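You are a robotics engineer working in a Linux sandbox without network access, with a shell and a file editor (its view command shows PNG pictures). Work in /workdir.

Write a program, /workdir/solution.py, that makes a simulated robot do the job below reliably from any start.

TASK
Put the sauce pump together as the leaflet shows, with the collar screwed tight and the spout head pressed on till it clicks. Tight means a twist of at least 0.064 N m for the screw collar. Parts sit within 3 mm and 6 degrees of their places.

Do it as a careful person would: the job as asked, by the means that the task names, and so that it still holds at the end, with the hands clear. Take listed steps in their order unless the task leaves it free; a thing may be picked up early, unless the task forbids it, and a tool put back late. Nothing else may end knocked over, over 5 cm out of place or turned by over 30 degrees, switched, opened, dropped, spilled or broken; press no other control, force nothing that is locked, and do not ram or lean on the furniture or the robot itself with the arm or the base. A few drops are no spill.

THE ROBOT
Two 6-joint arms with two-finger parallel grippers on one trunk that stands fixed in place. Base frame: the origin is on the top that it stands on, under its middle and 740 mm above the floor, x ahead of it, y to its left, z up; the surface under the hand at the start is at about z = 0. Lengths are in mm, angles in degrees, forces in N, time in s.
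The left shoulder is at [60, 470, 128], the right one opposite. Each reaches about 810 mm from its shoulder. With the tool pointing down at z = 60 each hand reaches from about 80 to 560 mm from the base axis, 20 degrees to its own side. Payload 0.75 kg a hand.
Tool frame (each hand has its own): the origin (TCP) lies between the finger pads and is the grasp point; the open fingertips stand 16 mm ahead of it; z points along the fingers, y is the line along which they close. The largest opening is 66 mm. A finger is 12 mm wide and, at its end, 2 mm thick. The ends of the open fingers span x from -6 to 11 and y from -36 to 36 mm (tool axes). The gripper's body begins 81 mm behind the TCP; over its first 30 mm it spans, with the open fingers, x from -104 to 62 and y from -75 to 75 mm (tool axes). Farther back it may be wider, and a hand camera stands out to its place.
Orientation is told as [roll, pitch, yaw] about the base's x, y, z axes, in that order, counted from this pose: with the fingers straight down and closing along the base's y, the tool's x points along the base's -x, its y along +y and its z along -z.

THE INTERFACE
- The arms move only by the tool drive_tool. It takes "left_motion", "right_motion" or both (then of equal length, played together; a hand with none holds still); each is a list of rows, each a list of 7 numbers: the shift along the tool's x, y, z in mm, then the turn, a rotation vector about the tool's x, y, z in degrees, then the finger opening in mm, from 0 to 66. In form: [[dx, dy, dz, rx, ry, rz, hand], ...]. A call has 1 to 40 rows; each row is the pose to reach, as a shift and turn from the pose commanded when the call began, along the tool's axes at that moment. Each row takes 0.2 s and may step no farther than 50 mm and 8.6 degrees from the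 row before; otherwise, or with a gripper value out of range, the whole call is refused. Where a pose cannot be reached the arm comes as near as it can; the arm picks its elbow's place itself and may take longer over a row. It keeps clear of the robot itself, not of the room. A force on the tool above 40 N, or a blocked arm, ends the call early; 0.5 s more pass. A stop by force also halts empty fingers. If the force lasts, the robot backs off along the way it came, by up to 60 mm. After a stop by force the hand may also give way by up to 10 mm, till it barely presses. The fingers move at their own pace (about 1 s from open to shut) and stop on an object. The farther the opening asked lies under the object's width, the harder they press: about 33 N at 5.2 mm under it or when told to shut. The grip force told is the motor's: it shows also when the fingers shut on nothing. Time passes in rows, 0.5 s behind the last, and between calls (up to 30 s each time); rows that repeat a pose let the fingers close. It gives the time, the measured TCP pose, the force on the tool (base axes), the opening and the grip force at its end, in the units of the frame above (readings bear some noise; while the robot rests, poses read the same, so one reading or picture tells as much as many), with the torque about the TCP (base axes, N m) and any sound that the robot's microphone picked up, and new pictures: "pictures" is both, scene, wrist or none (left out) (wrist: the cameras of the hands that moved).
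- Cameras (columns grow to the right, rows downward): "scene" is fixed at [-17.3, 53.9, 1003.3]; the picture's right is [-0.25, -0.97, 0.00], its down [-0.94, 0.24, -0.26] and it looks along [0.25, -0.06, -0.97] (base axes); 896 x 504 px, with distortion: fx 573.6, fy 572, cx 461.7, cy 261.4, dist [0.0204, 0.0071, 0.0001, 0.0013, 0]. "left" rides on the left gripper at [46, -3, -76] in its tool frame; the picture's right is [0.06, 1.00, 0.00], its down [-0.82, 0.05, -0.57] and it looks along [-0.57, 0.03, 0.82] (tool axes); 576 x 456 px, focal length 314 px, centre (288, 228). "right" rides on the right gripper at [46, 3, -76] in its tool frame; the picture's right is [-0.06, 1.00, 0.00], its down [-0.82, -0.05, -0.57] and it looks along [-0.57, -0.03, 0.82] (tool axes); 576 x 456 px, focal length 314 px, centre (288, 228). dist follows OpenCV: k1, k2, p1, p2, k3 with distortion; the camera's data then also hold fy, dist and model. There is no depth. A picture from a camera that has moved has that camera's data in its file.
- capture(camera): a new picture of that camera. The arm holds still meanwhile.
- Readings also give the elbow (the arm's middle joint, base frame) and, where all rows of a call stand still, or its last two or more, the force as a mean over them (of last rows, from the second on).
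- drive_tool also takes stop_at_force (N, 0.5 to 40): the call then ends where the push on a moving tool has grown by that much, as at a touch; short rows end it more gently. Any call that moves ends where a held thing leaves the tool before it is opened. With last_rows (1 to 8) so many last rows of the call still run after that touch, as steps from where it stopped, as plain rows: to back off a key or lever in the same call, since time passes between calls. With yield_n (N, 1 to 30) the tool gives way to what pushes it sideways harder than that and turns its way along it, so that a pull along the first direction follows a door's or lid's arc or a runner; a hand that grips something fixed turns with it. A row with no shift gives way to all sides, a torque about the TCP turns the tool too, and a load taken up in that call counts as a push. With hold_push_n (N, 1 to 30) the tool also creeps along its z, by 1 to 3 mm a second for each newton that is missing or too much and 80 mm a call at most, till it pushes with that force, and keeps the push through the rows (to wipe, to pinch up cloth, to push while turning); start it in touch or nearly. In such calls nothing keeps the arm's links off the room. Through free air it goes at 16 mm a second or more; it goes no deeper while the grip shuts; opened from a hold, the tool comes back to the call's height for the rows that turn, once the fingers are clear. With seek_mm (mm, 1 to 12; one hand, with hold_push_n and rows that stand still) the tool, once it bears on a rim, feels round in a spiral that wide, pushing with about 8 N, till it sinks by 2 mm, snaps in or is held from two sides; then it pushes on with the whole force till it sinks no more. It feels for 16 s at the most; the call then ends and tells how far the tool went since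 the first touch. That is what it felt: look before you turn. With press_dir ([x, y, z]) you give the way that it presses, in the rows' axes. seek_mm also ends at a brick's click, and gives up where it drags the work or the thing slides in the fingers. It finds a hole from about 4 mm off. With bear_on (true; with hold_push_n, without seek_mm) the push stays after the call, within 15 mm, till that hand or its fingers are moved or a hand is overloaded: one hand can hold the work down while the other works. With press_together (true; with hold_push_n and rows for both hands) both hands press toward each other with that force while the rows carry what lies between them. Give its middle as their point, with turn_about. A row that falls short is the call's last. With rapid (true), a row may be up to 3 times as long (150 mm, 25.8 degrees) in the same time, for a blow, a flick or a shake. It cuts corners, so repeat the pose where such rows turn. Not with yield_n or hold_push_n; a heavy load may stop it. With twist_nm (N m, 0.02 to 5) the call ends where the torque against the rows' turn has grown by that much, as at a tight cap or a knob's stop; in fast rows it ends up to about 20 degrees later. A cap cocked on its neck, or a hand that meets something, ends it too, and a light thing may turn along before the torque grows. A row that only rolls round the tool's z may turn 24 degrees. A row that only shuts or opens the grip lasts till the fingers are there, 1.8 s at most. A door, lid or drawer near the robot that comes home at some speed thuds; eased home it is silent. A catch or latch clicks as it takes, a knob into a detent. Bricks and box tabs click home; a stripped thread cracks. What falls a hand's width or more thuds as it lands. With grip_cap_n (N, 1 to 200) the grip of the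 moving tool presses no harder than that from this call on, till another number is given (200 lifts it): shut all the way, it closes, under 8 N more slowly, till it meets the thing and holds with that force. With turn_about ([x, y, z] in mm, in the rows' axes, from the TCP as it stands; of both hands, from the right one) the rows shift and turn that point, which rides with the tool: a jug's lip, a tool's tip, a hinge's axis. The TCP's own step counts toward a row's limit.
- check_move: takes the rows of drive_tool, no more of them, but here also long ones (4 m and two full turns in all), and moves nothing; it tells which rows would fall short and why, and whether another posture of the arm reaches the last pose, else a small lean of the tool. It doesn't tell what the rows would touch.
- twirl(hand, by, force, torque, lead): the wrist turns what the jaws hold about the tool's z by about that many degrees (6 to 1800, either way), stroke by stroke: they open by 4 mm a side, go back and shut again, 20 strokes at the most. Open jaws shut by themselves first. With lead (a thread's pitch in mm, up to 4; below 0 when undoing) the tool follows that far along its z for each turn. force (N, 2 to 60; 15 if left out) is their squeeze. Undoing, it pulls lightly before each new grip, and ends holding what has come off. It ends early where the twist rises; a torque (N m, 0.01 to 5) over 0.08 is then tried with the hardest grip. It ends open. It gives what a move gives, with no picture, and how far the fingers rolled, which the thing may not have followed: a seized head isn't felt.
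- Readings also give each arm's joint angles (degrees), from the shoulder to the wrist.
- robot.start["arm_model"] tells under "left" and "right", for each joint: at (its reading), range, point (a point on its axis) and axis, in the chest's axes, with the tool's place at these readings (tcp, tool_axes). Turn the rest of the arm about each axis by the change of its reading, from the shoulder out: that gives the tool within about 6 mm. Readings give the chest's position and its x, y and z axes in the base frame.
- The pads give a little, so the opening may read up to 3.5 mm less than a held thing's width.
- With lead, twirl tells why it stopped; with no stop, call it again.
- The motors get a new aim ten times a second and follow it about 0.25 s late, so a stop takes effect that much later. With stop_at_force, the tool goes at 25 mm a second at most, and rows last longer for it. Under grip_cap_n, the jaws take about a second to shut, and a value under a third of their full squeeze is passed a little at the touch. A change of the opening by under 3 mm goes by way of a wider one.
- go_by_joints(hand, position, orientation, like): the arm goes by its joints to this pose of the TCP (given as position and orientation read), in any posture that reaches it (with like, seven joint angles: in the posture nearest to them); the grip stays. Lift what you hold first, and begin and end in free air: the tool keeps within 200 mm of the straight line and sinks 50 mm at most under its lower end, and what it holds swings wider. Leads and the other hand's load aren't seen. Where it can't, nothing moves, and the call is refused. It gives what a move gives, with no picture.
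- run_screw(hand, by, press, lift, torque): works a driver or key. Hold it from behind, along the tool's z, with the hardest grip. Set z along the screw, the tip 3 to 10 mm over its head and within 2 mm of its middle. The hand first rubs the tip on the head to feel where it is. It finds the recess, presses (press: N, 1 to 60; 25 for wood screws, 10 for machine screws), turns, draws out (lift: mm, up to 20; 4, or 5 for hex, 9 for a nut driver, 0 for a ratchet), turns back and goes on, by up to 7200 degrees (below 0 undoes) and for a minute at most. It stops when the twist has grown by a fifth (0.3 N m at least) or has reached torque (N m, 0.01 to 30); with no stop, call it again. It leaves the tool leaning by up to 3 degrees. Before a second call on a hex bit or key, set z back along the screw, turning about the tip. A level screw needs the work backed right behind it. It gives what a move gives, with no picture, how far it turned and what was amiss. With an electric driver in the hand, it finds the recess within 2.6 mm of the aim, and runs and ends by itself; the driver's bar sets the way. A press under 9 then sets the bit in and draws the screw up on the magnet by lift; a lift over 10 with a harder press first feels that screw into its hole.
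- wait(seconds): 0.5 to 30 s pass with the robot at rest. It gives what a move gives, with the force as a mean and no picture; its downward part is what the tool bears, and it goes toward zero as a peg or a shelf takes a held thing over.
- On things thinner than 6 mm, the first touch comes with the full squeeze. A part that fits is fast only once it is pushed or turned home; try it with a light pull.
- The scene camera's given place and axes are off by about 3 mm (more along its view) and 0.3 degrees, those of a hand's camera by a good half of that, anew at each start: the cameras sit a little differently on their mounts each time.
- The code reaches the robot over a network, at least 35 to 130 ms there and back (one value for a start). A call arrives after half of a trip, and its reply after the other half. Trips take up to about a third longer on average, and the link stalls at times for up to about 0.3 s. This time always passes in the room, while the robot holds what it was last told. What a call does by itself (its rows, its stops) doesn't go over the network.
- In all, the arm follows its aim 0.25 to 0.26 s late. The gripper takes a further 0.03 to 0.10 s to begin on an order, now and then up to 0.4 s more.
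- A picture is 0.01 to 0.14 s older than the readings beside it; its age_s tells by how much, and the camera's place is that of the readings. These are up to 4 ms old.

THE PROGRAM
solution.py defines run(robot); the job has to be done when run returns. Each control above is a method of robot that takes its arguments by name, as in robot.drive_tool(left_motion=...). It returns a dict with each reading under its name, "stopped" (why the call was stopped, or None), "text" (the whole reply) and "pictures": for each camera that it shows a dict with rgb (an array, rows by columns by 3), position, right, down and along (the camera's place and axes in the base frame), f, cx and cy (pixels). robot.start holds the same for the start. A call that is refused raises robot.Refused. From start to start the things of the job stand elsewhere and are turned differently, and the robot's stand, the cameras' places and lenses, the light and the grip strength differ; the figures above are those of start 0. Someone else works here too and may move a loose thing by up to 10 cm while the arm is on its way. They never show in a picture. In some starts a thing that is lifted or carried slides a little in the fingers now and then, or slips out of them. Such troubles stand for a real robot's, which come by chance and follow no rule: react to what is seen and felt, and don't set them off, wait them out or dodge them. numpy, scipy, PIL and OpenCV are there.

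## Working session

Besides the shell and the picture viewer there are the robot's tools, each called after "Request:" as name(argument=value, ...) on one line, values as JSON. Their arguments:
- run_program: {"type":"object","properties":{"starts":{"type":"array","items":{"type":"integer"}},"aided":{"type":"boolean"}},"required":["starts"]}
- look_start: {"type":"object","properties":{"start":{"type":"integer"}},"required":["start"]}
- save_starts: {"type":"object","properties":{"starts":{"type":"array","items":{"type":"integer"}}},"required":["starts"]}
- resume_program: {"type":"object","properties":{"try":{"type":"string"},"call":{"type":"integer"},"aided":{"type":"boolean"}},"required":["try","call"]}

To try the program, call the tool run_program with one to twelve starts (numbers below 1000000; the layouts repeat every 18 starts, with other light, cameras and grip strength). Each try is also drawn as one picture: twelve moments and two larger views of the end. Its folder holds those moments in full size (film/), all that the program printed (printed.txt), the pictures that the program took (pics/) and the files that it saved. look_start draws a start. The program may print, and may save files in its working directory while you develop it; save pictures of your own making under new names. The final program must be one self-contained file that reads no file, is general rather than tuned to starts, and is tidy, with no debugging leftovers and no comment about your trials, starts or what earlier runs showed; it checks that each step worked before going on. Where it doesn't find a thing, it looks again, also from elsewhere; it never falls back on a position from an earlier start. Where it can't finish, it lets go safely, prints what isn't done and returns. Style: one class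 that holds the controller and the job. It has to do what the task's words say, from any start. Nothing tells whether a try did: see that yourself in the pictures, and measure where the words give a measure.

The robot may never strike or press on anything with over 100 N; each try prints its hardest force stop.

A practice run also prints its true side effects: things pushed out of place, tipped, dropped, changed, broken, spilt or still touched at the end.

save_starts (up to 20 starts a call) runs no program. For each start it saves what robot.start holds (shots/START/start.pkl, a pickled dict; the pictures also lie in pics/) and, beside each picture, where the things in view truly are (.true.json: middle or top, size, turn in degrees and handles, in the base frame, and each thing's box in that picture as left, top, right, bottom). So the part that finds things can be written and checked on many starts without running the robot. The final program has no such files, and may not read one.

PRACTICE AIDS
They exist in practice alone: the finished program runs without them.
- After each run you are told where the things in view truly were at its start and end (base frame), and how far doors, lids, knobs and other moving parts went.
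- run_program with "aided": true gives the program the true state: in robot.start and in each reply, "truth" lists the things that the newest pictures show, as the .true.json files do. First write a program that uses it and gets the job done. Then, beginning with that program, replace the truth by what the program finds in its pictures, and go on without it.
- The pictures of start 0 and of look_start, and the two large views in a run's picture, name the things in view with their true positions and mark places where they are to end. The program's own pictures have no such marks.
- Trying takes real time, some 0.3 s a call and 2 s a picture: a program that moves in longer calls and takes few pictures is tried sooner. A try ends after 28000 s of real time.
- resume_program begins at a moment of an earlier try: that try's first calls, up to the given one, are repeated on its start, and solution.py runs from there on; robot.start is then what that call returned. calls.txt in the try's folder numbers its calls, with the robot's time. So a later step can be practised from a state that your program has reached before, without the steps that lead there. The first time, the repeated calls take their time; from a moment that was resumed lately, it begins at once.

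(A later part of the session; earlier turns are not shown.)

View /workdir/view/a.png

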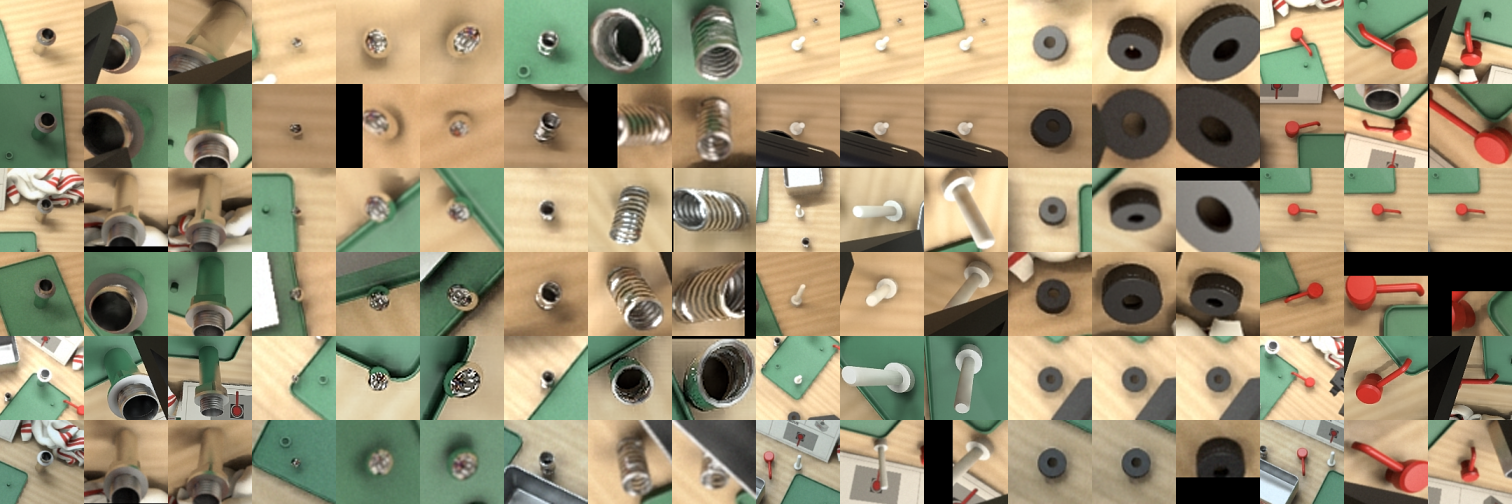

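```bash
cd /workdir; wc -l src/* dev/*; cat src/10_head.py src/20_arm.py src/30_shapes.py
```

```text
     86 src/10_head.py
     68 src/20_arm.py
    146 src/30_shapes.py
    269 src/40_vision.py
    354 src/50_job.py
     46 src/60_find.py
    211 src/70_steps.py
      7 dev/a1.py
      9 dev/a2.py
     59 dev/base.py
      4 dev/build.sh
      1 dev/c.sh
      8 dev/calls.py
     15 dev/data.py
     22 dev/e1.py
     26 dev/e2.py
     19 dev/e3.py
     28 dev/e4.py
     21 dev/fing.py
   2468 dev/fit0.pkl
     81 dev/fit0.py
     28 dev/fr.py
     16 dev/fr2.py
     60 dev/geo.py
     56 dev/kin.py
     68 dev/lib.py
     59 dev/m1.py
     76 dev/m2.py
     27 dev/m3.py
     16 dev/mont.py
     11 dev/ov.py
      6 dev/rep.py
     22 dev/shapes.py
      8 dev/t1.py
     48 dev/t2.py
     36 dev/t3.py
      6 dev/t4.py
     46 dev/t5.py
     38 dev/wrap.py
     14 dev/x1.py
     14 dev/x2.py
      4 dev/x3.py
     20 dev/x4.py
     16 dev/x5.py
     12 dev/x6.py
     15 dev/x7.py
     16 dev/x8.py
     51 dev/x9.py
   4737 total
"""Puts the sauce pump together: lid, barrel, ball, spring, plunger, collar, spout head.

The arms' readings are some degrees off, so the program first calibrates both arms against the jar,
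the lid and the trays.  Things are found by fitting their outlines to the edges in the pictures.
Poses are 4x4 matrices in the base frame, lengths are in mm and angles in degrees.
"""
from types import SimpleNamespace as Record

import cv2
import numpy as np
from scipy.spatial.transform import Rotation

# ---------------------------------------------------------------- poses

X, Y, Z = np.eye(3)
DOWN = np.diag([-1.0, 1.0, -1.0])


def rot(vector):
    return cv2.Rodrigues(np.radians(np.asarray(vector, float)))[0]


def rotvec(matrix):
    return Rotation.from_matrix(matrix[:3, :3]).as_rotvec(degrees=True)


def frame(place=(0, 0, 0), axes=np.eye(3)):
    pose = np.eye(4)
    pose[:3, :3], pose[:3, 3] = axes, place
    return pose


def upright(place, yaw=0.0):
    return frame(place, rot(Z * yaw))


def inverse(pose):
    return frame(-pose[:3, :3].T @ pose[:3, 3], pose[:3, :3].T)


def carry(pose, points):
    return np.asarray(points, float) @ pose[:3, :3].T + pose[:3, 3]


def shifted(pose, by):
    return frame(pose[:3, 3] + by, pose[:3, :3])


def nudged(pose, step):
    """The pose turned about its own origin by step[:3] and shifted by step[3:], in base axes."""
    return frame(pose[:3, 3] + step[3:], rot(step[:3]) @ pose[:3, :3])


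def step_between(first, second):
    return np.r_[rotvec(second[:3, :3] @ first[:3, :3].T), second[:3, 3] - first[:3, 3]]


def heading(vector):
    return np.degrees(np.arctan2(vector[1], vector[0]))


def yaw_of(pose):
    return heading(pose[:3, 0])


def tilt_of(pose):
    return np.degrees(np.arccos(np.clip(pose[2, 2], -1, 1)))


def wrap(angle, period=360.0):
    return (angle + period / 2) % period - period / 2


def length(vector):
    return np.linalg.norm(vector, axis=-1)


def unit(vector):
    return vector / (length(vector)[..., None] + 1e-12)


def pointing(yaw, pitch=0.0):
    """Tool axes with the camera looking toward yaw; a positive pitch makes it look more steeply down."""
    return rot(Z * yaw) @ rot(Y * pitch) @ DOWN


# ---------------------------------------------------------------- the arms

SIDE = {"left": 1, "right": -1}
SHOULDER = {"left": np.array([60.0, 470.0, 128.0]), "right": np.array([60.0, -470.0, 128.0])}
UPPER_ARM, FOREARM, HAND = np.array([59.55, 0.0, 300.0]), 300.0, 199.7
MOUNT = {"left": frame([46.4, -2.9, -76.6], rot([-28.07, -26.45, 83.63])),
         "right": frame([46.5, 2.9, -76.2], rot([-26.87, -28.54, 90.22]))}
# An arm's errors: six joint zeros, three sags, the foot's tilt and shift, the camera's turn and shift.
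ERROR_SPREAD = np.array([1, 1, 1, 2.5, 2.5, 2.5, .3, .3, .3, .4, .4, 4, 4, 5, .25, .25, .25, 1.5, 1.5, 1.5])
MOUNT_ERRORS = slice(14, 20)


def chain(hand, joints):
    """The tool's pose at these joint angles, and each joint's axis and a point on it."""
    spin = -SIDE[hand] * Z
    links = ((spin, SHOULDER[hand]), (Y, 0 * Z), (Y, UPPER_ARM), (spin, FOREARM * Z), (Y, 0 * Z), (spin, 0 * Z))
    axes, place, lines, points = np.eye(3), np.zeros(3), [], []
    for angle, (axis, link) in zip(joints, links):
        place = place + axes @ link
        lines.append(axes @ axis)
        points.append(place)
        axes = axes @ rot(axis * angle)
    return frame(place + HAND * axes[:, 2], axes), np.array(lines), np.array(points)


def joints_for(hand, pose):
    """Joint angles that give this pose with the elbow up, or None if it is out of reach."""
    wrist = pose[:3, 3] - HAND * pose[:3, 2] - SHOULDER[hand]
    upper, crank = length(UPPER_ARM), np.arctan2(UPPER_ARM[0], UPPER_ARM[2])
    cosine = (wrist @ wrist - upper ** 2 - FOREARM ** 2) / (2 * upper * FOREARM)
    if abs(cosine) > 1:
        return None
    bend = np.arccos(cosine)
    lean = np.arctan2(length(wrist[:2]), wrist[2]) - np.arctan2(FOREARM * np.sin(bend), upper + FOREARM * cosine)
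    swing, shoulder, elbow = heading(wrist), np.degrees(lean - crank), np.degrees(bend + crank)
    rest = (rot(Z * swing) @ rot(Y * (shoulder + elbow))).T @ pose[:3, :3]
    roll = wrap(heading(rest[:, 2]), 180)
    rest = rot(-Z * roll) @ rest
    pitch = np.degrees(np.arctan2(rest[0, 2], rest[2, 2]))
    side = -SIDE[hand]
    return np.array([side * swing, shoulder, elbow, side * roll, pitch, side * yaw_of(rot(-Y * pitch) @ rest)])


def joint_twists(lines, points, about):
    """Turn and shift of a point on the hand for one degree of each joint, as columns."""
    return np.hstack([lines, np.radians(np.cross(lines, about - points))]).T


def gravity_torques(pose, lines, points):
    masses = ((1, .8, (points[1] + points[2]) / 2), (2, .8, .4 * points[2] + .6 * points[4]),
              (4, .9, carry(pose, [-15, 0, -130])))
    return np.array([sum(mass * 9.81e-3 * np.cross(Z, place - points[j]) @ lines[j]
                         for link, mass, place in masses if link >= j) for j in (1, 2, 4)])


def arm_error(hand, joints, errors):
    """The motion that takes the tool's pose as read to its true pose, and the twists of the arm's errors."""
    read, lines, points = chain(hand, joints)
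    torques = gravity_torques(read, lines, points) - [5.0, 2.5, 0.0]
    bent = joints + errors[:6]
    bent[[1, 2, 4]] += errors[6:9] * torques
    true, lines, points = chain(hand, bent)
    foot = frame(SHOULDER[hand] + errors[11:14], rot([*errors[9:11], 0])) @ frame(-SHOULDER[hand])
    twists = joint_twists(lines, points, np.zeros(3))
    tilts = joint_twists(np.eye(3)[:2], SHOULDER[hand], np.zeros(3))
    return foot @ true @ inverse(read), np.hstack([twists, twists[:, [1, 2, 4]] * torques, tilts, np.eye(6)[:, 3:]])


# ---------------------------------------------------------------- shapes
# An edge is a row of ten numbers: a point, the edge's direction, the change of colour that is expected
# from its left to its right (zero for any change) and its weight.  Outlines run counter-clockwise.

ANY, FROM_BRIGHT = np.zeros(3), np.full(3, -0.58)
FROM_DARK, FROM_GREEN, FROM_RED = -FROM_BRIGHT, np.array([1.4, -1.4, 0]), np.array([-.7, 1.1, .3])


def edges(points, directions, tone=ANY, weight=1.0):
    rows = np.empty((len(points), 10))
    rows[:, :3], rows[:, 3:6], rows[:, 6:9], rows[:, 9] = points, directions, tone, weight
    return rows


def line(start, end, tone=ANY, weight=1.0, step=2.5):
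    span = np.subtract(end, start)
    count = max(2, round(length(span) / step))
    return edges(start + np.outer(np.arange(count) + .5, span / count), unit(span), tone, weight)


def ring(radius, z, tone=ANY, weight=1.0):
    angles = np.linspace(0, 2 * np.pi, int(14 + 1.8 * radius), endpoint=False)
    outward = np.c_[np.cos(angles), np.sin(angles), 0 * angles]
    return edges(radius * outward + z * Z, np.cross(Z, outward), tone, weight)


def oblong(long, wide, z, corner=0.0, tone=ANY, weight=1.0, step=2.5):
    """The straight stretches of a level rectangle whose corners are rounded or cut."""
    sides = []
    for turn, (out, along) in zip((0, 90, 180, 270), ((long, wide), (wide, long)) * 2):
        ends = np.array([[out / 2, corner - along / 2, z], [out / 2, along / 2 - corner, z]]) @ rot(Z * turn).T
        sides.append(line(*ends, tone, weight, step))
    return np.vstack(sides)


def posts(side, low, high, tone=ANY, weight=1.0):
    return np.vstack([line([x, y, low], [x, y, high], tone, weight)
                      for x in (-side / 2, side / 2) for y in (-side / 2, side / 2)])


def rod(radius, start, end, tone=ANY, weight=1.0):
    """A solid cylinder; a number for an end is a height on the z axis."""
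    start, end = (Z * end if np.isscalar(end) else np.array(end, float) for end in (start, end))
    return Record(radius=radius, start=start, span=length(end - start), axis=unit(end - start), tone=tone,
                  weight=weight)


def block(long, wide, low, high):
    return np.array([[-long / 2, -wide / 2, low], [long / 2, wide / 2, high]])


def shape(*lines, rods=(), blocks=(), ball=0.0):
    return Record(edges=np.vstack([np.empty((0, 10)), *lines]), rods=rods, blocks=blocks, ball=ball)


def outline(form, eye):
    """The edges of a shape, the limbs of its round parts and the horizon that a ball mirrors, as seen from eye."""
    rows = [form.edges]
    for part in form.rods:
        toward = eye - part.start
        toward = toward - part.axis * (toward @ part.axis)
        if part.weight and length(toward) > 1.3 * part.radius:
            cosine, toward = part.radius / length(toward), unit(toward)
            for side in (1, -1):
                out = toward * cosine + side * np.cross(part.axis, toward) * np.sqrt(1 - cosine ** 2)
                ends = part.start + part.radius * out + np.outer([.5, part.span - .5], part.axis)
                rows.append(line(*ends[::side], part.tone, part.weight))
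    if form.ball:
        toward = eye - form.ball * Z
        sine = form.ball / length(toward)
        first = unit(np.cross(toward, [.1, .2, 1.0]))
        axes = np.array([first, np.cross(unit(toward), first), unit(toward)])
        limb = ring(form.ball * np.sqrt(1 - sine ** 2), form.ball * sine)
        rows.append(edges(limb[:, :3] @ axes + form.ball * Z, limb[:, 3:6] @ axes, weight=.7))
        level = ring(1.0, 0.0)
        rows.append(edges(form.ball * (unit(unit(toward) + level[:, :3]) + Z), level[:, 3:6]))
    return np.vstack(rows)


def hidden(form, points, eye, slack=0.25):
    """Which of the points the shape's solid parts hide from eye."""
    ray, result = eye - points + 1e-9, np.zeros(len(points), bool)
    for low, high in form.blocks:
        first, second = (low + slack - points) / ray, (high - slack - points) / ray
        result |= np.minimum(first, second).max(1).clip(0) < np.maximum(first, second).min(1).clip(None, 1)
    for part in form.rods:
        height, climb = (points - part.start) @ part.axis, ray @ part.axis + 1e-9
        first, second = (slack - height) / climb, (part.span - slack - height) / climb
        enter, leave = np.minimum(first, second).clip(0), np.maximum(first, second).clip(None, 1)
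        aside, drift = points - part.start - np.outer(height, part.axis), ray - np.outer(climb, part.axis)
        nearest = np.clip(-(aside * drift).sum(1) / ((drift * drift).sum(1) + 1e-9), enter, leave)
        result |= (enter < leave) & (length(aside + drift * nearest[:, None]) < part.radius - slack)
    return result


def clearance(form, points):
    """How far each of the points lies from the shape's solid parts."""
    gaps = [length(np.maximum(low - points, points - high).clip(0)) for low, high in form.blocks]
    for part in form.rods:
        height = (points - part.start) @ part.axis
        aside = length(points - part.start - height[..., None] * part.axis) - part.radius
        gaps.append(np.hypot(aside.clip(0), np.maximum(-height, height - part.span).clip(0)))
    if form.ball:
        gaps.append(length(points - form.ball * Z) - form.ball)
    return np.min(gaps, 0)


def walls(long, wide, height, thick):
    return ([block(thick, wide, 0, height) + X * side * (long - thick) / 2 for side in (1, -1)]
            + [block(long, thick, 0, height) + Y * side * (wide - thick) / 2 for side in (1, -1)])


TRAY_EDGES = oblong(170.3, 260.4, 9.5, 15, FROM_GREEN, step=6), oblong(170.3, 260.4, 0, 15, FROM_GREEN, .3, 6)
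SHAPES = {
    "lid tray": shape(*TRAY_EDGES, blocks=walls(170, 260, 9.5, 5)),
    "parts tray": shape(*TRAY_EDGES, blocks=walls(170, 260, 9.5, 5),
                        rods=[rod(8, [-45, -75, 0], [-45, -75, 11], weight=0),
                              rod(4.5, [40, 70, 0], [40, 70, 16], weight=0)]),
    "leaflet": shape(line([-210, -94, 1], [210, -94, 1], FROM_BRIGHT, step=8),
                     line([210, -94, 1], [210, 41, 265], step=8), line([-210, 41, 265], [-210, -94, 1], step=8),
                     blocks=[np.array([[-213, 23 * k - 98, 0], [213, 97, 45 * k + 45]]) for k in range(6)]),
    "stand": shape(blocks=[np.array([[-300, -32, 0], [32, 32, 600]])],
                   rods=[rod(50, 0, 70)] + [rod(radius, place * [1, 1, 0], place * [1, 1, 0] + height * Z)
                                            for place in SHOULDER.values() for radius, height in ((102, 22), (58, 175))]),
    "jar": shape(oblong(189.4, 109.2, 85.3, 14, FROM_BRIGHT, step=5), oblong(186.2, 106, 85.3, 12, FROM_DARK, step=5),
                 blocks=[block(188, 108, 0, 84)]),
    "lid": shape(oblong(196.8, 116.6, 11.8, 2, step=6), oblong(49.7, 49.7, 29.6, 1),
                 oblong(37.6, 37.6, 29.6, 1, weight=.4), oblong(49.7, 49.7, 11.8, 1, FROM_DARK),
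                 posts(49.7, 11.8, 29.6), blocks=[block(196, 116, 9.8, 11.8), block(49.7, 49.7, 11.8, 29.6)]),
    "barrel": shape(ring(14.1, 102.3, FROM_DARK), ring(23.95, 86.4), ring(23.95, 82.4, weight=.5),
                    ring(15.9, 0, weight=.5),
                    rods=[rod(15.9, 0, 82.4), rod(23.95, 82.4, 86.4), rod(15.4, 86.4, 102.3, weight=.4)]),
    "ball": shape(ball=8.0),
    "spring": shape(ring(12.3, 34.5, FROM_BRIGHT), ring(9.6, 34.5, FROM_DARK), rods=[rod(12.3, 0, 34.5, weight=.3)]),
    "plunger": shape(ring(12.7, 13.8), ring(12.7, 0, weight=.5), ring(4.9, 86),
                     rods=[rod(12.7, 0, 13.8), rod(5.8, 13.8, 84.5)]),
    "collar": shape(ring(21.2, 16.5, FROM_DARK), ring(21.2, 1, FROM_DARK), ring(7.4, 16.5),
                    rods=[rod(21.2, 1, 16.5, FROM_DARK)]),
    "head": shape(ring(14.4, 33, weight=.3), ring(16.85, 30.3, FROM_RED), ring(16.85, 18.3, FROM_RED),
                  ring(12.65, .5, FROM_RED),
                  rods=[rod(16.85, 18.3, 30.3, FROM_RED), rod(12.65, .5, 18.3, FROM_RED), rod(14, 29, 33, weight=0),
                        rod(3.9, [17, 0, 23.5], [60.5, 0, 23.5], FROM_RED),
                        rod(3.9, [62.7, 0, 21.5], [68, 0, 11], FROM_RED)]),
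}
```

```bash
cd /workdir; cat src/40_vision.py
```

```text
# ---------------------------------------------------------------- pictures

# One finger at no opening, in tool axes: tip, tip, root, carriage, carriage, back.
FINGER = np.array([[8.83, 0, 16.05], [-1.5, 0, 16.1], [-28.15, 7.1, -60], [-2, 70, -70], [21, 48, -38], [21, 24, -37],
                   [15.85, 22.45, -25]])


def project(view, points):
    """Columns and rows of points in a view, and their depths."""
    local = (points - view.camera[:3, 3]) @ view.camera[:3, :3]
    return local[..., :2] / np.maximum(local[..., 2:], 1.0) * view.focal + view.centre, local[..., 2]


def sample(image, places, method=cv2.INTER_LINEAR):
    """The image's values at a two-dimensional array of places."""
    return cv2.remap(image, places.astype(np.float32), None, method)


def make_view(name, picture, read, joints, gap):
    """A picture without distortion, with the part of it that the fingers leave free."""
    rgb, centre = np.asarray(picture["rgb"], np.uint8), np.array([picture["cx"], picture["cy"]]) - .5
    view = Record(name=name, focal=picture["f"], centre=centre, read=read, joints=joints, gap=gap, maps=None,
                  jitter=np.zeros(6), fingers=None)
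    free = np.full(rgb.shape[:2], 255, np.uint8)
    if name == "scene":
        lens = [np.array([[view.focal, 0, centre[0]], [0, fy, centre[1]], [0, 0, 1]])
                for fy in (picture.get("fy", view.focal), view.focal)]
        rgb, free = (cv2.undistort(image, lens[0], np.asarray(picture.get("dist", np.zeros(5)), float), None, lens[1])
                     for image in (rgb, free))
        axes = Rotation.from_matrix(np.array([picture[key] for key in ("right", "down", "along")]).T).as_matrix()
        view.given = frame(picture["position"], axes)
    else:
        view.camera = MOUNT[name]
        fingers = [(FINGER + Y * gap / 2) * [1, side, 1] for side in (1, -1)]
        for corners in fingers:
            cv2.fillPoly(free, [project(view, corners)[0].round().astype(np.int32)], 0)
        view.fingers = shape(*(line(*np.array(ends)[::side], FROM_DARK, step=1.5)
                               for side, (tip, heel, root, *_, back) in zip((1, -1), fingers)
                               for ends in ((tip, heel), (heel, .6 * heel + .4 * root), (.6 * tip + .4 * back, tip))))
    view.rgb = rgb
    view.free = cv2.erode(free, np.ones((5, 5) if name == "scene" else (15, 15), np.uint8), borderValue=255) > 250
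    view.free[:2] = view.free[-2:] = view.free[:, :2] = view.free[:, -2:] = False
    return view


def in_sight(view, places):
    columns, rows = (np.clip(places[..., k] + .5, 0, view.free.shape[1 - k] - 1).astype(int) for k in (0, 1))
    return view.free[rows, columns]


def set_camera(view, errors):
    """Works out where the tools and the camera truly were when the picture was taken."""
    view.tools, view.twists = {}, {}
    for hand in SIDE:
        motion, view.twists[hand] = arm_error(hand, view.joints[hand], errors[hand])
        view.tools[hand] = motion @ view.read[hand]
    if view.name == "scene":
        view.camera = nudged(view.given, errors["scene"])
    else:
        view.camera = view.tools[view.name] @ nudged(MOUNT[view.name], errors[view.name][MOUNT_ERRORS])
    view.camera = nudged(view.camera, view.jitter)


def place_in(view, body):
    """A body's pose in the base frame; that of a held body is kept in its hand's frame."""
    return view.tools[body.hand] @ body.pose if body.hand else body.pose


def seen_edges(view, body, others=(), pose=None):
    """A body's edges in the base frame that nothing known hides, with their places and normals in the picture."""
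    pose, eye = place_in(view, body) if pose is None else pose, view.camera[:3, 3]
    near_eye = carry(inverse(pose), eye)
    rows = outline(body.shape, near_eye)
    rows = rows[~hidden(body.shape, rows[:, :3], near_eye)]
    rows[:, :3], rows[:, 3:6] = carry(pose, rows[:, :3]), rows[:, 3:6] @ pose[:3, :3].T
    for other in others:
        if other is not body and len(rows):
            back = inverse(place_in(view, other))
            rows = rows[~hidden(other.shape, carry(back, rows[:, :3]), carry(back, eye))]
    places, depths = project(view, rows[:, :3])
    along = project(view, rows[:, :3] + rows[:, 3:6])[0] - places
    rows[:, 9] *= np.minimum(1.0, length(along) * 1.2) * (depths > 20)
    return rows, places, unit(along)[:, ::-1] * [-1, 1]


def edge_profiles(view, body, others, reach):
    """The edges in the picture across each of a body's own, and how these move with a twist of the body."""
    rows, places, normals = seen_edges(view, body, others)
    if body.shape is not view.fingers:
        keep = in_sight(view, places) & (rows[:, 9] > 0)
        rows, places, normals = rows[keep], places[keep], normals[keep]
    if len(rows) < 4:
        return None
    offsets = np.arange(-reach - 2, reach + 3)
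    across = places[:, None] + normals[:, None] * offsets[:, None]
    aside = normals[:, None, ::-1] * [1, -1]
    left, middle, right = (sample(view.rgb, across + aside * step, cv2.INTER_CUBIC).astype(np.float32)
                           for step in (-1.2, 0, 1.2))
    colours = (left + middle + right) / 3
    change, crossing = colours[:, 2:] - colours[:, :-2], length(right - left)[:, 1:-1]
    tones = rows[:, None, 6:9]
    contrast = np.where(tones.any(2), (change * tones).sum(2), length(change))
    before, peak, after = contrast[:, :-2], contrast[:, 1:-1], contrast[:, 2:]
    found = offsets[2:-2] + ((after - before) / (2 * np.maximum(2 * peak - before - after, 1e-3))).clip(-.5, .5)
    clear = (peak - .5 * crossing[:, 1:-1]).clip(0) / (colours[:, 2:-2].mean(2) + 60)
    strength = clear ** 2 / (clear ** 2 + .12 ** 2) * (peak > before) * (peak >= after)
    if body.shape is not view.fingers:
        strength *= in_sight(view, across[:, 2:-2])
    depth = (rows[:, :3] - view.camera[:3, 3]) @ view.camera[:3, 2]
    slope = np.c_[normals * view.focal, -((places - view.centre) * normals).sum(1)] / depth[:, None]
    slope = slope @ view.camera[:3, :3].T
    return Record(found=found, strength=strength, weight=rows[:, 9], places=places, normals=normals,
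                  slopes=np.c_[np.radians(np.cross(rows[:, :3], slope)), slope])


def pull(profile, moved, width):
    """How far each edge is drawn by the picture's edges within about width pixels, and how surely."""
    gaps = profile.found - moved[:, None]
    shares = profile.strength / (1 + (gaps / width) ** 2) ** 2
    total = shares.sum(1)
    return (shares * gaps).sum(1) / (total + 1e-9), profile.weight * total / (total + .3)


def twists_about(origin, axes):
    """Twists about the base's origin for turns about these axes through origin and shifts along them."""
    return np.hstack([joint_twists(axes.T, origin, np.zeros(3)), np.vstack([np.zeros((3, 3)), axes])])


def adjust(views, bodies, others, errors, widths, calibrate=False):
    """Moves the bodies, and if asked the errors of arms and cameras, till the outlines lie on the pictures' edges.

    Each body is held to its guess by its spread.  Each picture's camera may be a little off by itself.
    """
    spreads = [body.spread for body in bodies] + [JITTER] * len(views)
    names = list(errors) if calibrate else []
    spreads += [SCENE_SPREAD if name == "scene" else ERROR_SPREAD for name in names]
    ends = np.cumsum([0] + [len(spread) for spread in spreads])
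    slots = [slice(*ends[k:k + 2]) for k in range(len(spreads))]
    view_slots, error_slots = slots[len(bodies):], dict(zip(names, slots[len(bodies) + len(views):]))
    prior = np.concatenate(spreads) ** -2.0
    for width in widths:
        terms = []
        for view, view_slot in zip(views, view_slots):
            eye = view.camera[:3, 3]
            fingers = [Record(shape=view.fingers, hand=view.name, pose=np.eye(4))] * (calibrate and bool(view.fingers))
            for body, slot in zip(bodies + fingers, slots[:len(bodies)] + [None]):
                profile = edge_profiles(view, body, others if slot else (), int(2.5 * width + 2))
                if profile is None:
                    continue
                links = np.zeros((6, ends[-1]))
                links[:, view_slot] = -twists_about(eye, np.eye(3)) * (body.hand != view.name)
                if slot:
                    axes = view.tools[body.hand][:3, :3] if body.hand else np.eye(3)
                    links[:, slot] = twists_about(place_in(view, body)[:3, 3], axes)
                if calibrate and view.name == "scene":
                    links[:, error_slots["scene"]] = -twists_about(eye, np.eye(3))
                elif calibrate:
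                    mount = twists_about(eye, view.tools[view.name][:3, :3])
                    links[:, error_slots[view.name]] = -np.c_[view.twists[view.name] * (not body.hand), mount]
                used = links.any(0).nonzero()[0]
                terms.append((profile, used, profile.slopes @ links[:, used], body))
        strayed = np.concatenate([step_between(body.guess, body.pose) for body in bodies]
                                 + [view.jitter for view in views] + [errors[name] for name in names])
        step = np.zeros(ends[-1])
        for _ in range(4):
            stiffness, force = np.diag(prior), -prior * (strayed + step)
            for profile, used, slopes, _body in terms:
                gaps, sureness = pull(profile, slopes @ step[used], width)
                weights = sureness * min(1.0, 60 / profile.weight.sum()) / max(width, 1.0) ** 2 * 2
                stiffness[np.ix_(used, used)] += slopes.T @ (slopes * weights[:, None])
                force[used] += slopes.T @ (weights * gaps)
            step += 1.4 * np.linalg.solve(stiffness, force)
        for body, slot in zip(bodies, slots):
            body.pose = nudged(body.pose, step[slot])
        for name in names:
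            errors[name] = errors[name] + step[error_slots[name]]
        for view, slot in zip(views, view_slots):
            view.jitter = view.jitter + step[slot]
            set_camera(view, errors)
    doubt = np.sqrt(np.diag(np.linalg.inv(stiffness)))
    for body, slot in zip(bodies, slots):
        mine = [(pull(profile, slopes @ step[used], 1.0)[1].sum(), profile.weight.sum())
                for profile, used, slopes, owner in terms if owner is body]
        matched, body.seen = np.sum(mine, 0) if mine else (0.0, 0.0)
        body.match, body.doubt = matched / (body.seen + 3), doubt[slot]


def edge_maps(view):
    """For eight directions, how clear an edge of that direction lies near each pixel."""
    if view.maps is None:
        image = cv2.GaussianBlur(view.rgb.astype(np.float32), (0, 0), .7)
        right, down = (cv2.Sobel(image, cv2.CV_32F, *order, scale=.25) for order in ((1, 0), (0, 1)))
        xx, xy, yy = ((first * second).sum(2) for first, second in ((right, right), (right, down), (down, down)))
        power = (xx + yy) / (cv2.blur(image.mean(2), (5, 5)) + 60) ** 2
        clear, double = power / (power + .15 ** 2) * view.free, np.arctan2(2 * xy, xx - yy)
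        maps = [clear * np.cos(double - k * np.pi / 4).clip(0) for k in range(8)]
        view.maps = np.array([255 * cv2.GaussianBlur(cv2.dilate(one.astype(np.float32), np.ones((2, 2))), (0, 0), .8)
                              for one in maps]).astype(np.uint8)
    return view.maps


def sweep(view, rows, normals, origin, steps):
    """For each small step of these edges about origin, the weight that finds an edge and the weight in sight."""
    if not len(rows):
        return np.zeros((2, len(steps)))
    local, arm = carry(inverse(view.camera), rows[:, :3]), rows[:, :3] - origin
    moves = np.concatenate([np.radians(np.cross(np.eye(3)[:, None], arm)), np.eye(3)[:, None] + 0 * arm])
    moves = np.moveaxis(moves @ view.camera[:3, :3], 2, 0).astype(np.float32)
    x, y, z = steps.astype(np.float32) @ moves + local.T[:, None].astype(np.float32)
    scale, (height, width) = view.focal / np.maximum(z, 1), view.free.shape
    pixels = ((y * scale + view.centre[1] + .5).clip(0, height - 1).astype(np.int32) * width
              + (x * scale + view.centre[0] + .5).clip(0, width - 1).astype(np.int32))
    bins = np.round(np.arctan2(normals[:, 1], normals[:, 0]) / np.pi * 8).astype(np.int32) % 8
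    weight = rows[:, 9].astype(np.float32)
    return np.array([edge_maps(view).take(pixels + bins * height * width) @ weight / 255,
                     view.free.take(pixels) @ weight])


def grid(*ranges):
    """All steps within the six half ranges, each given with its spacing as a pair, or as 0."""
    axes = [np.arange(-(one[0] // one[1]), one[0] // one[1] + 1) * one[1] if one else [0.0] for one in ranges]
    return np.stack(np.meshgrid(*axes, indexing="ij"), -1).reshape(-1, 6)


def search(views, body, others, steps):
    """Moves the body by the step that lays it best on the pictures' edges."""
    total = np.zeros((2, len(steps)))
    for view in views:
        rows, _, normals = seen_edges(view, body, others)
        axes = view.tools[body.hand][:3, :3] if body.hand else np.eye(3)
        total += sweep(view, rows, normals, place_in(view, body)[:3, 3], (steps.reshape(-1, 3) @ axes.T).reshape(-1, 6))
    body.pose = nudged(body.pose, steps[np.argmax(total[0] - .25 * total[1])])


def best_turn(view, bodies, others):
    """The turn of the camera that lays these bodies best on its picture, and the weight of edges then found."""
    rows, places, normals = (np.concatenate(one) for one in zip(*(seen_edges(view, body, others) for body in bodies)))
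    near = (rows[:, 9] > .4) & (abs(places - view.centre) < view.centre + 40).all(1)
    steps = grid((7, .5), (7, .5), (6, 1.5), 0, 0, 0)
    steps[:, :3] = steps[:, :3] @ view.camera[:3, :3].T
    found, seen = sweep(view, rows[near], normals[near], view.camera[:3, 3], steps)
    best = np.argmax(found - .15 * seen)
    return -steps[best], found[best]


def rough_errors(views, bodies, others):
    """A first estimate of an arm's errors, from how far each of its pictures looks aside."""
    slopes, offsets = [], []
    for view in views:
        turn, found = best_turn(view, bodies, others)
        if found > 25:
            eye, axes = view.camera[:3, 3], view.camera[:3, :3]
            twists = np.c_[view.twists[view.name], twists_about(eye, np.eye(3)) @ turn]
            ahead = np.radians(np.cross(twists[:3].T, eye + 250 * axes[:, 2])).T + twists[3:]
            seen = np.vstack([3 * axes[:, 2] @ twists[:3], axes[:, :2].T @ ahead])
            slopes.append(seen[:, :-1])
            offsets.append(seen[:, -1])
    errors, weights = np.zeros(len(ERROR_SPREAD)), np.ones(len(slopes))
    for _ in range(10 * bool(slopes)):
        stiffness = np.einsum("n,nij,nik->jk", weights, slopes, slopes) + np.diag(9 / ERROR_SPREAD[:14] ** 2)
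        errors[:14] = np.linalg.solve(stiffness, np.einsum("n,nij,ni->j", weights, slopes, offsets))
        weights = 1 / (1 + (length(np.array(slopes) @ errors[:14] - offsets) / 5) ** 2)
    return errors


JITTER = np.array([.08, .08, .08, .4, .4, .4])
SCENE_SPREAD = np.array([.3, .3, .3, 3, 3, 4])
```

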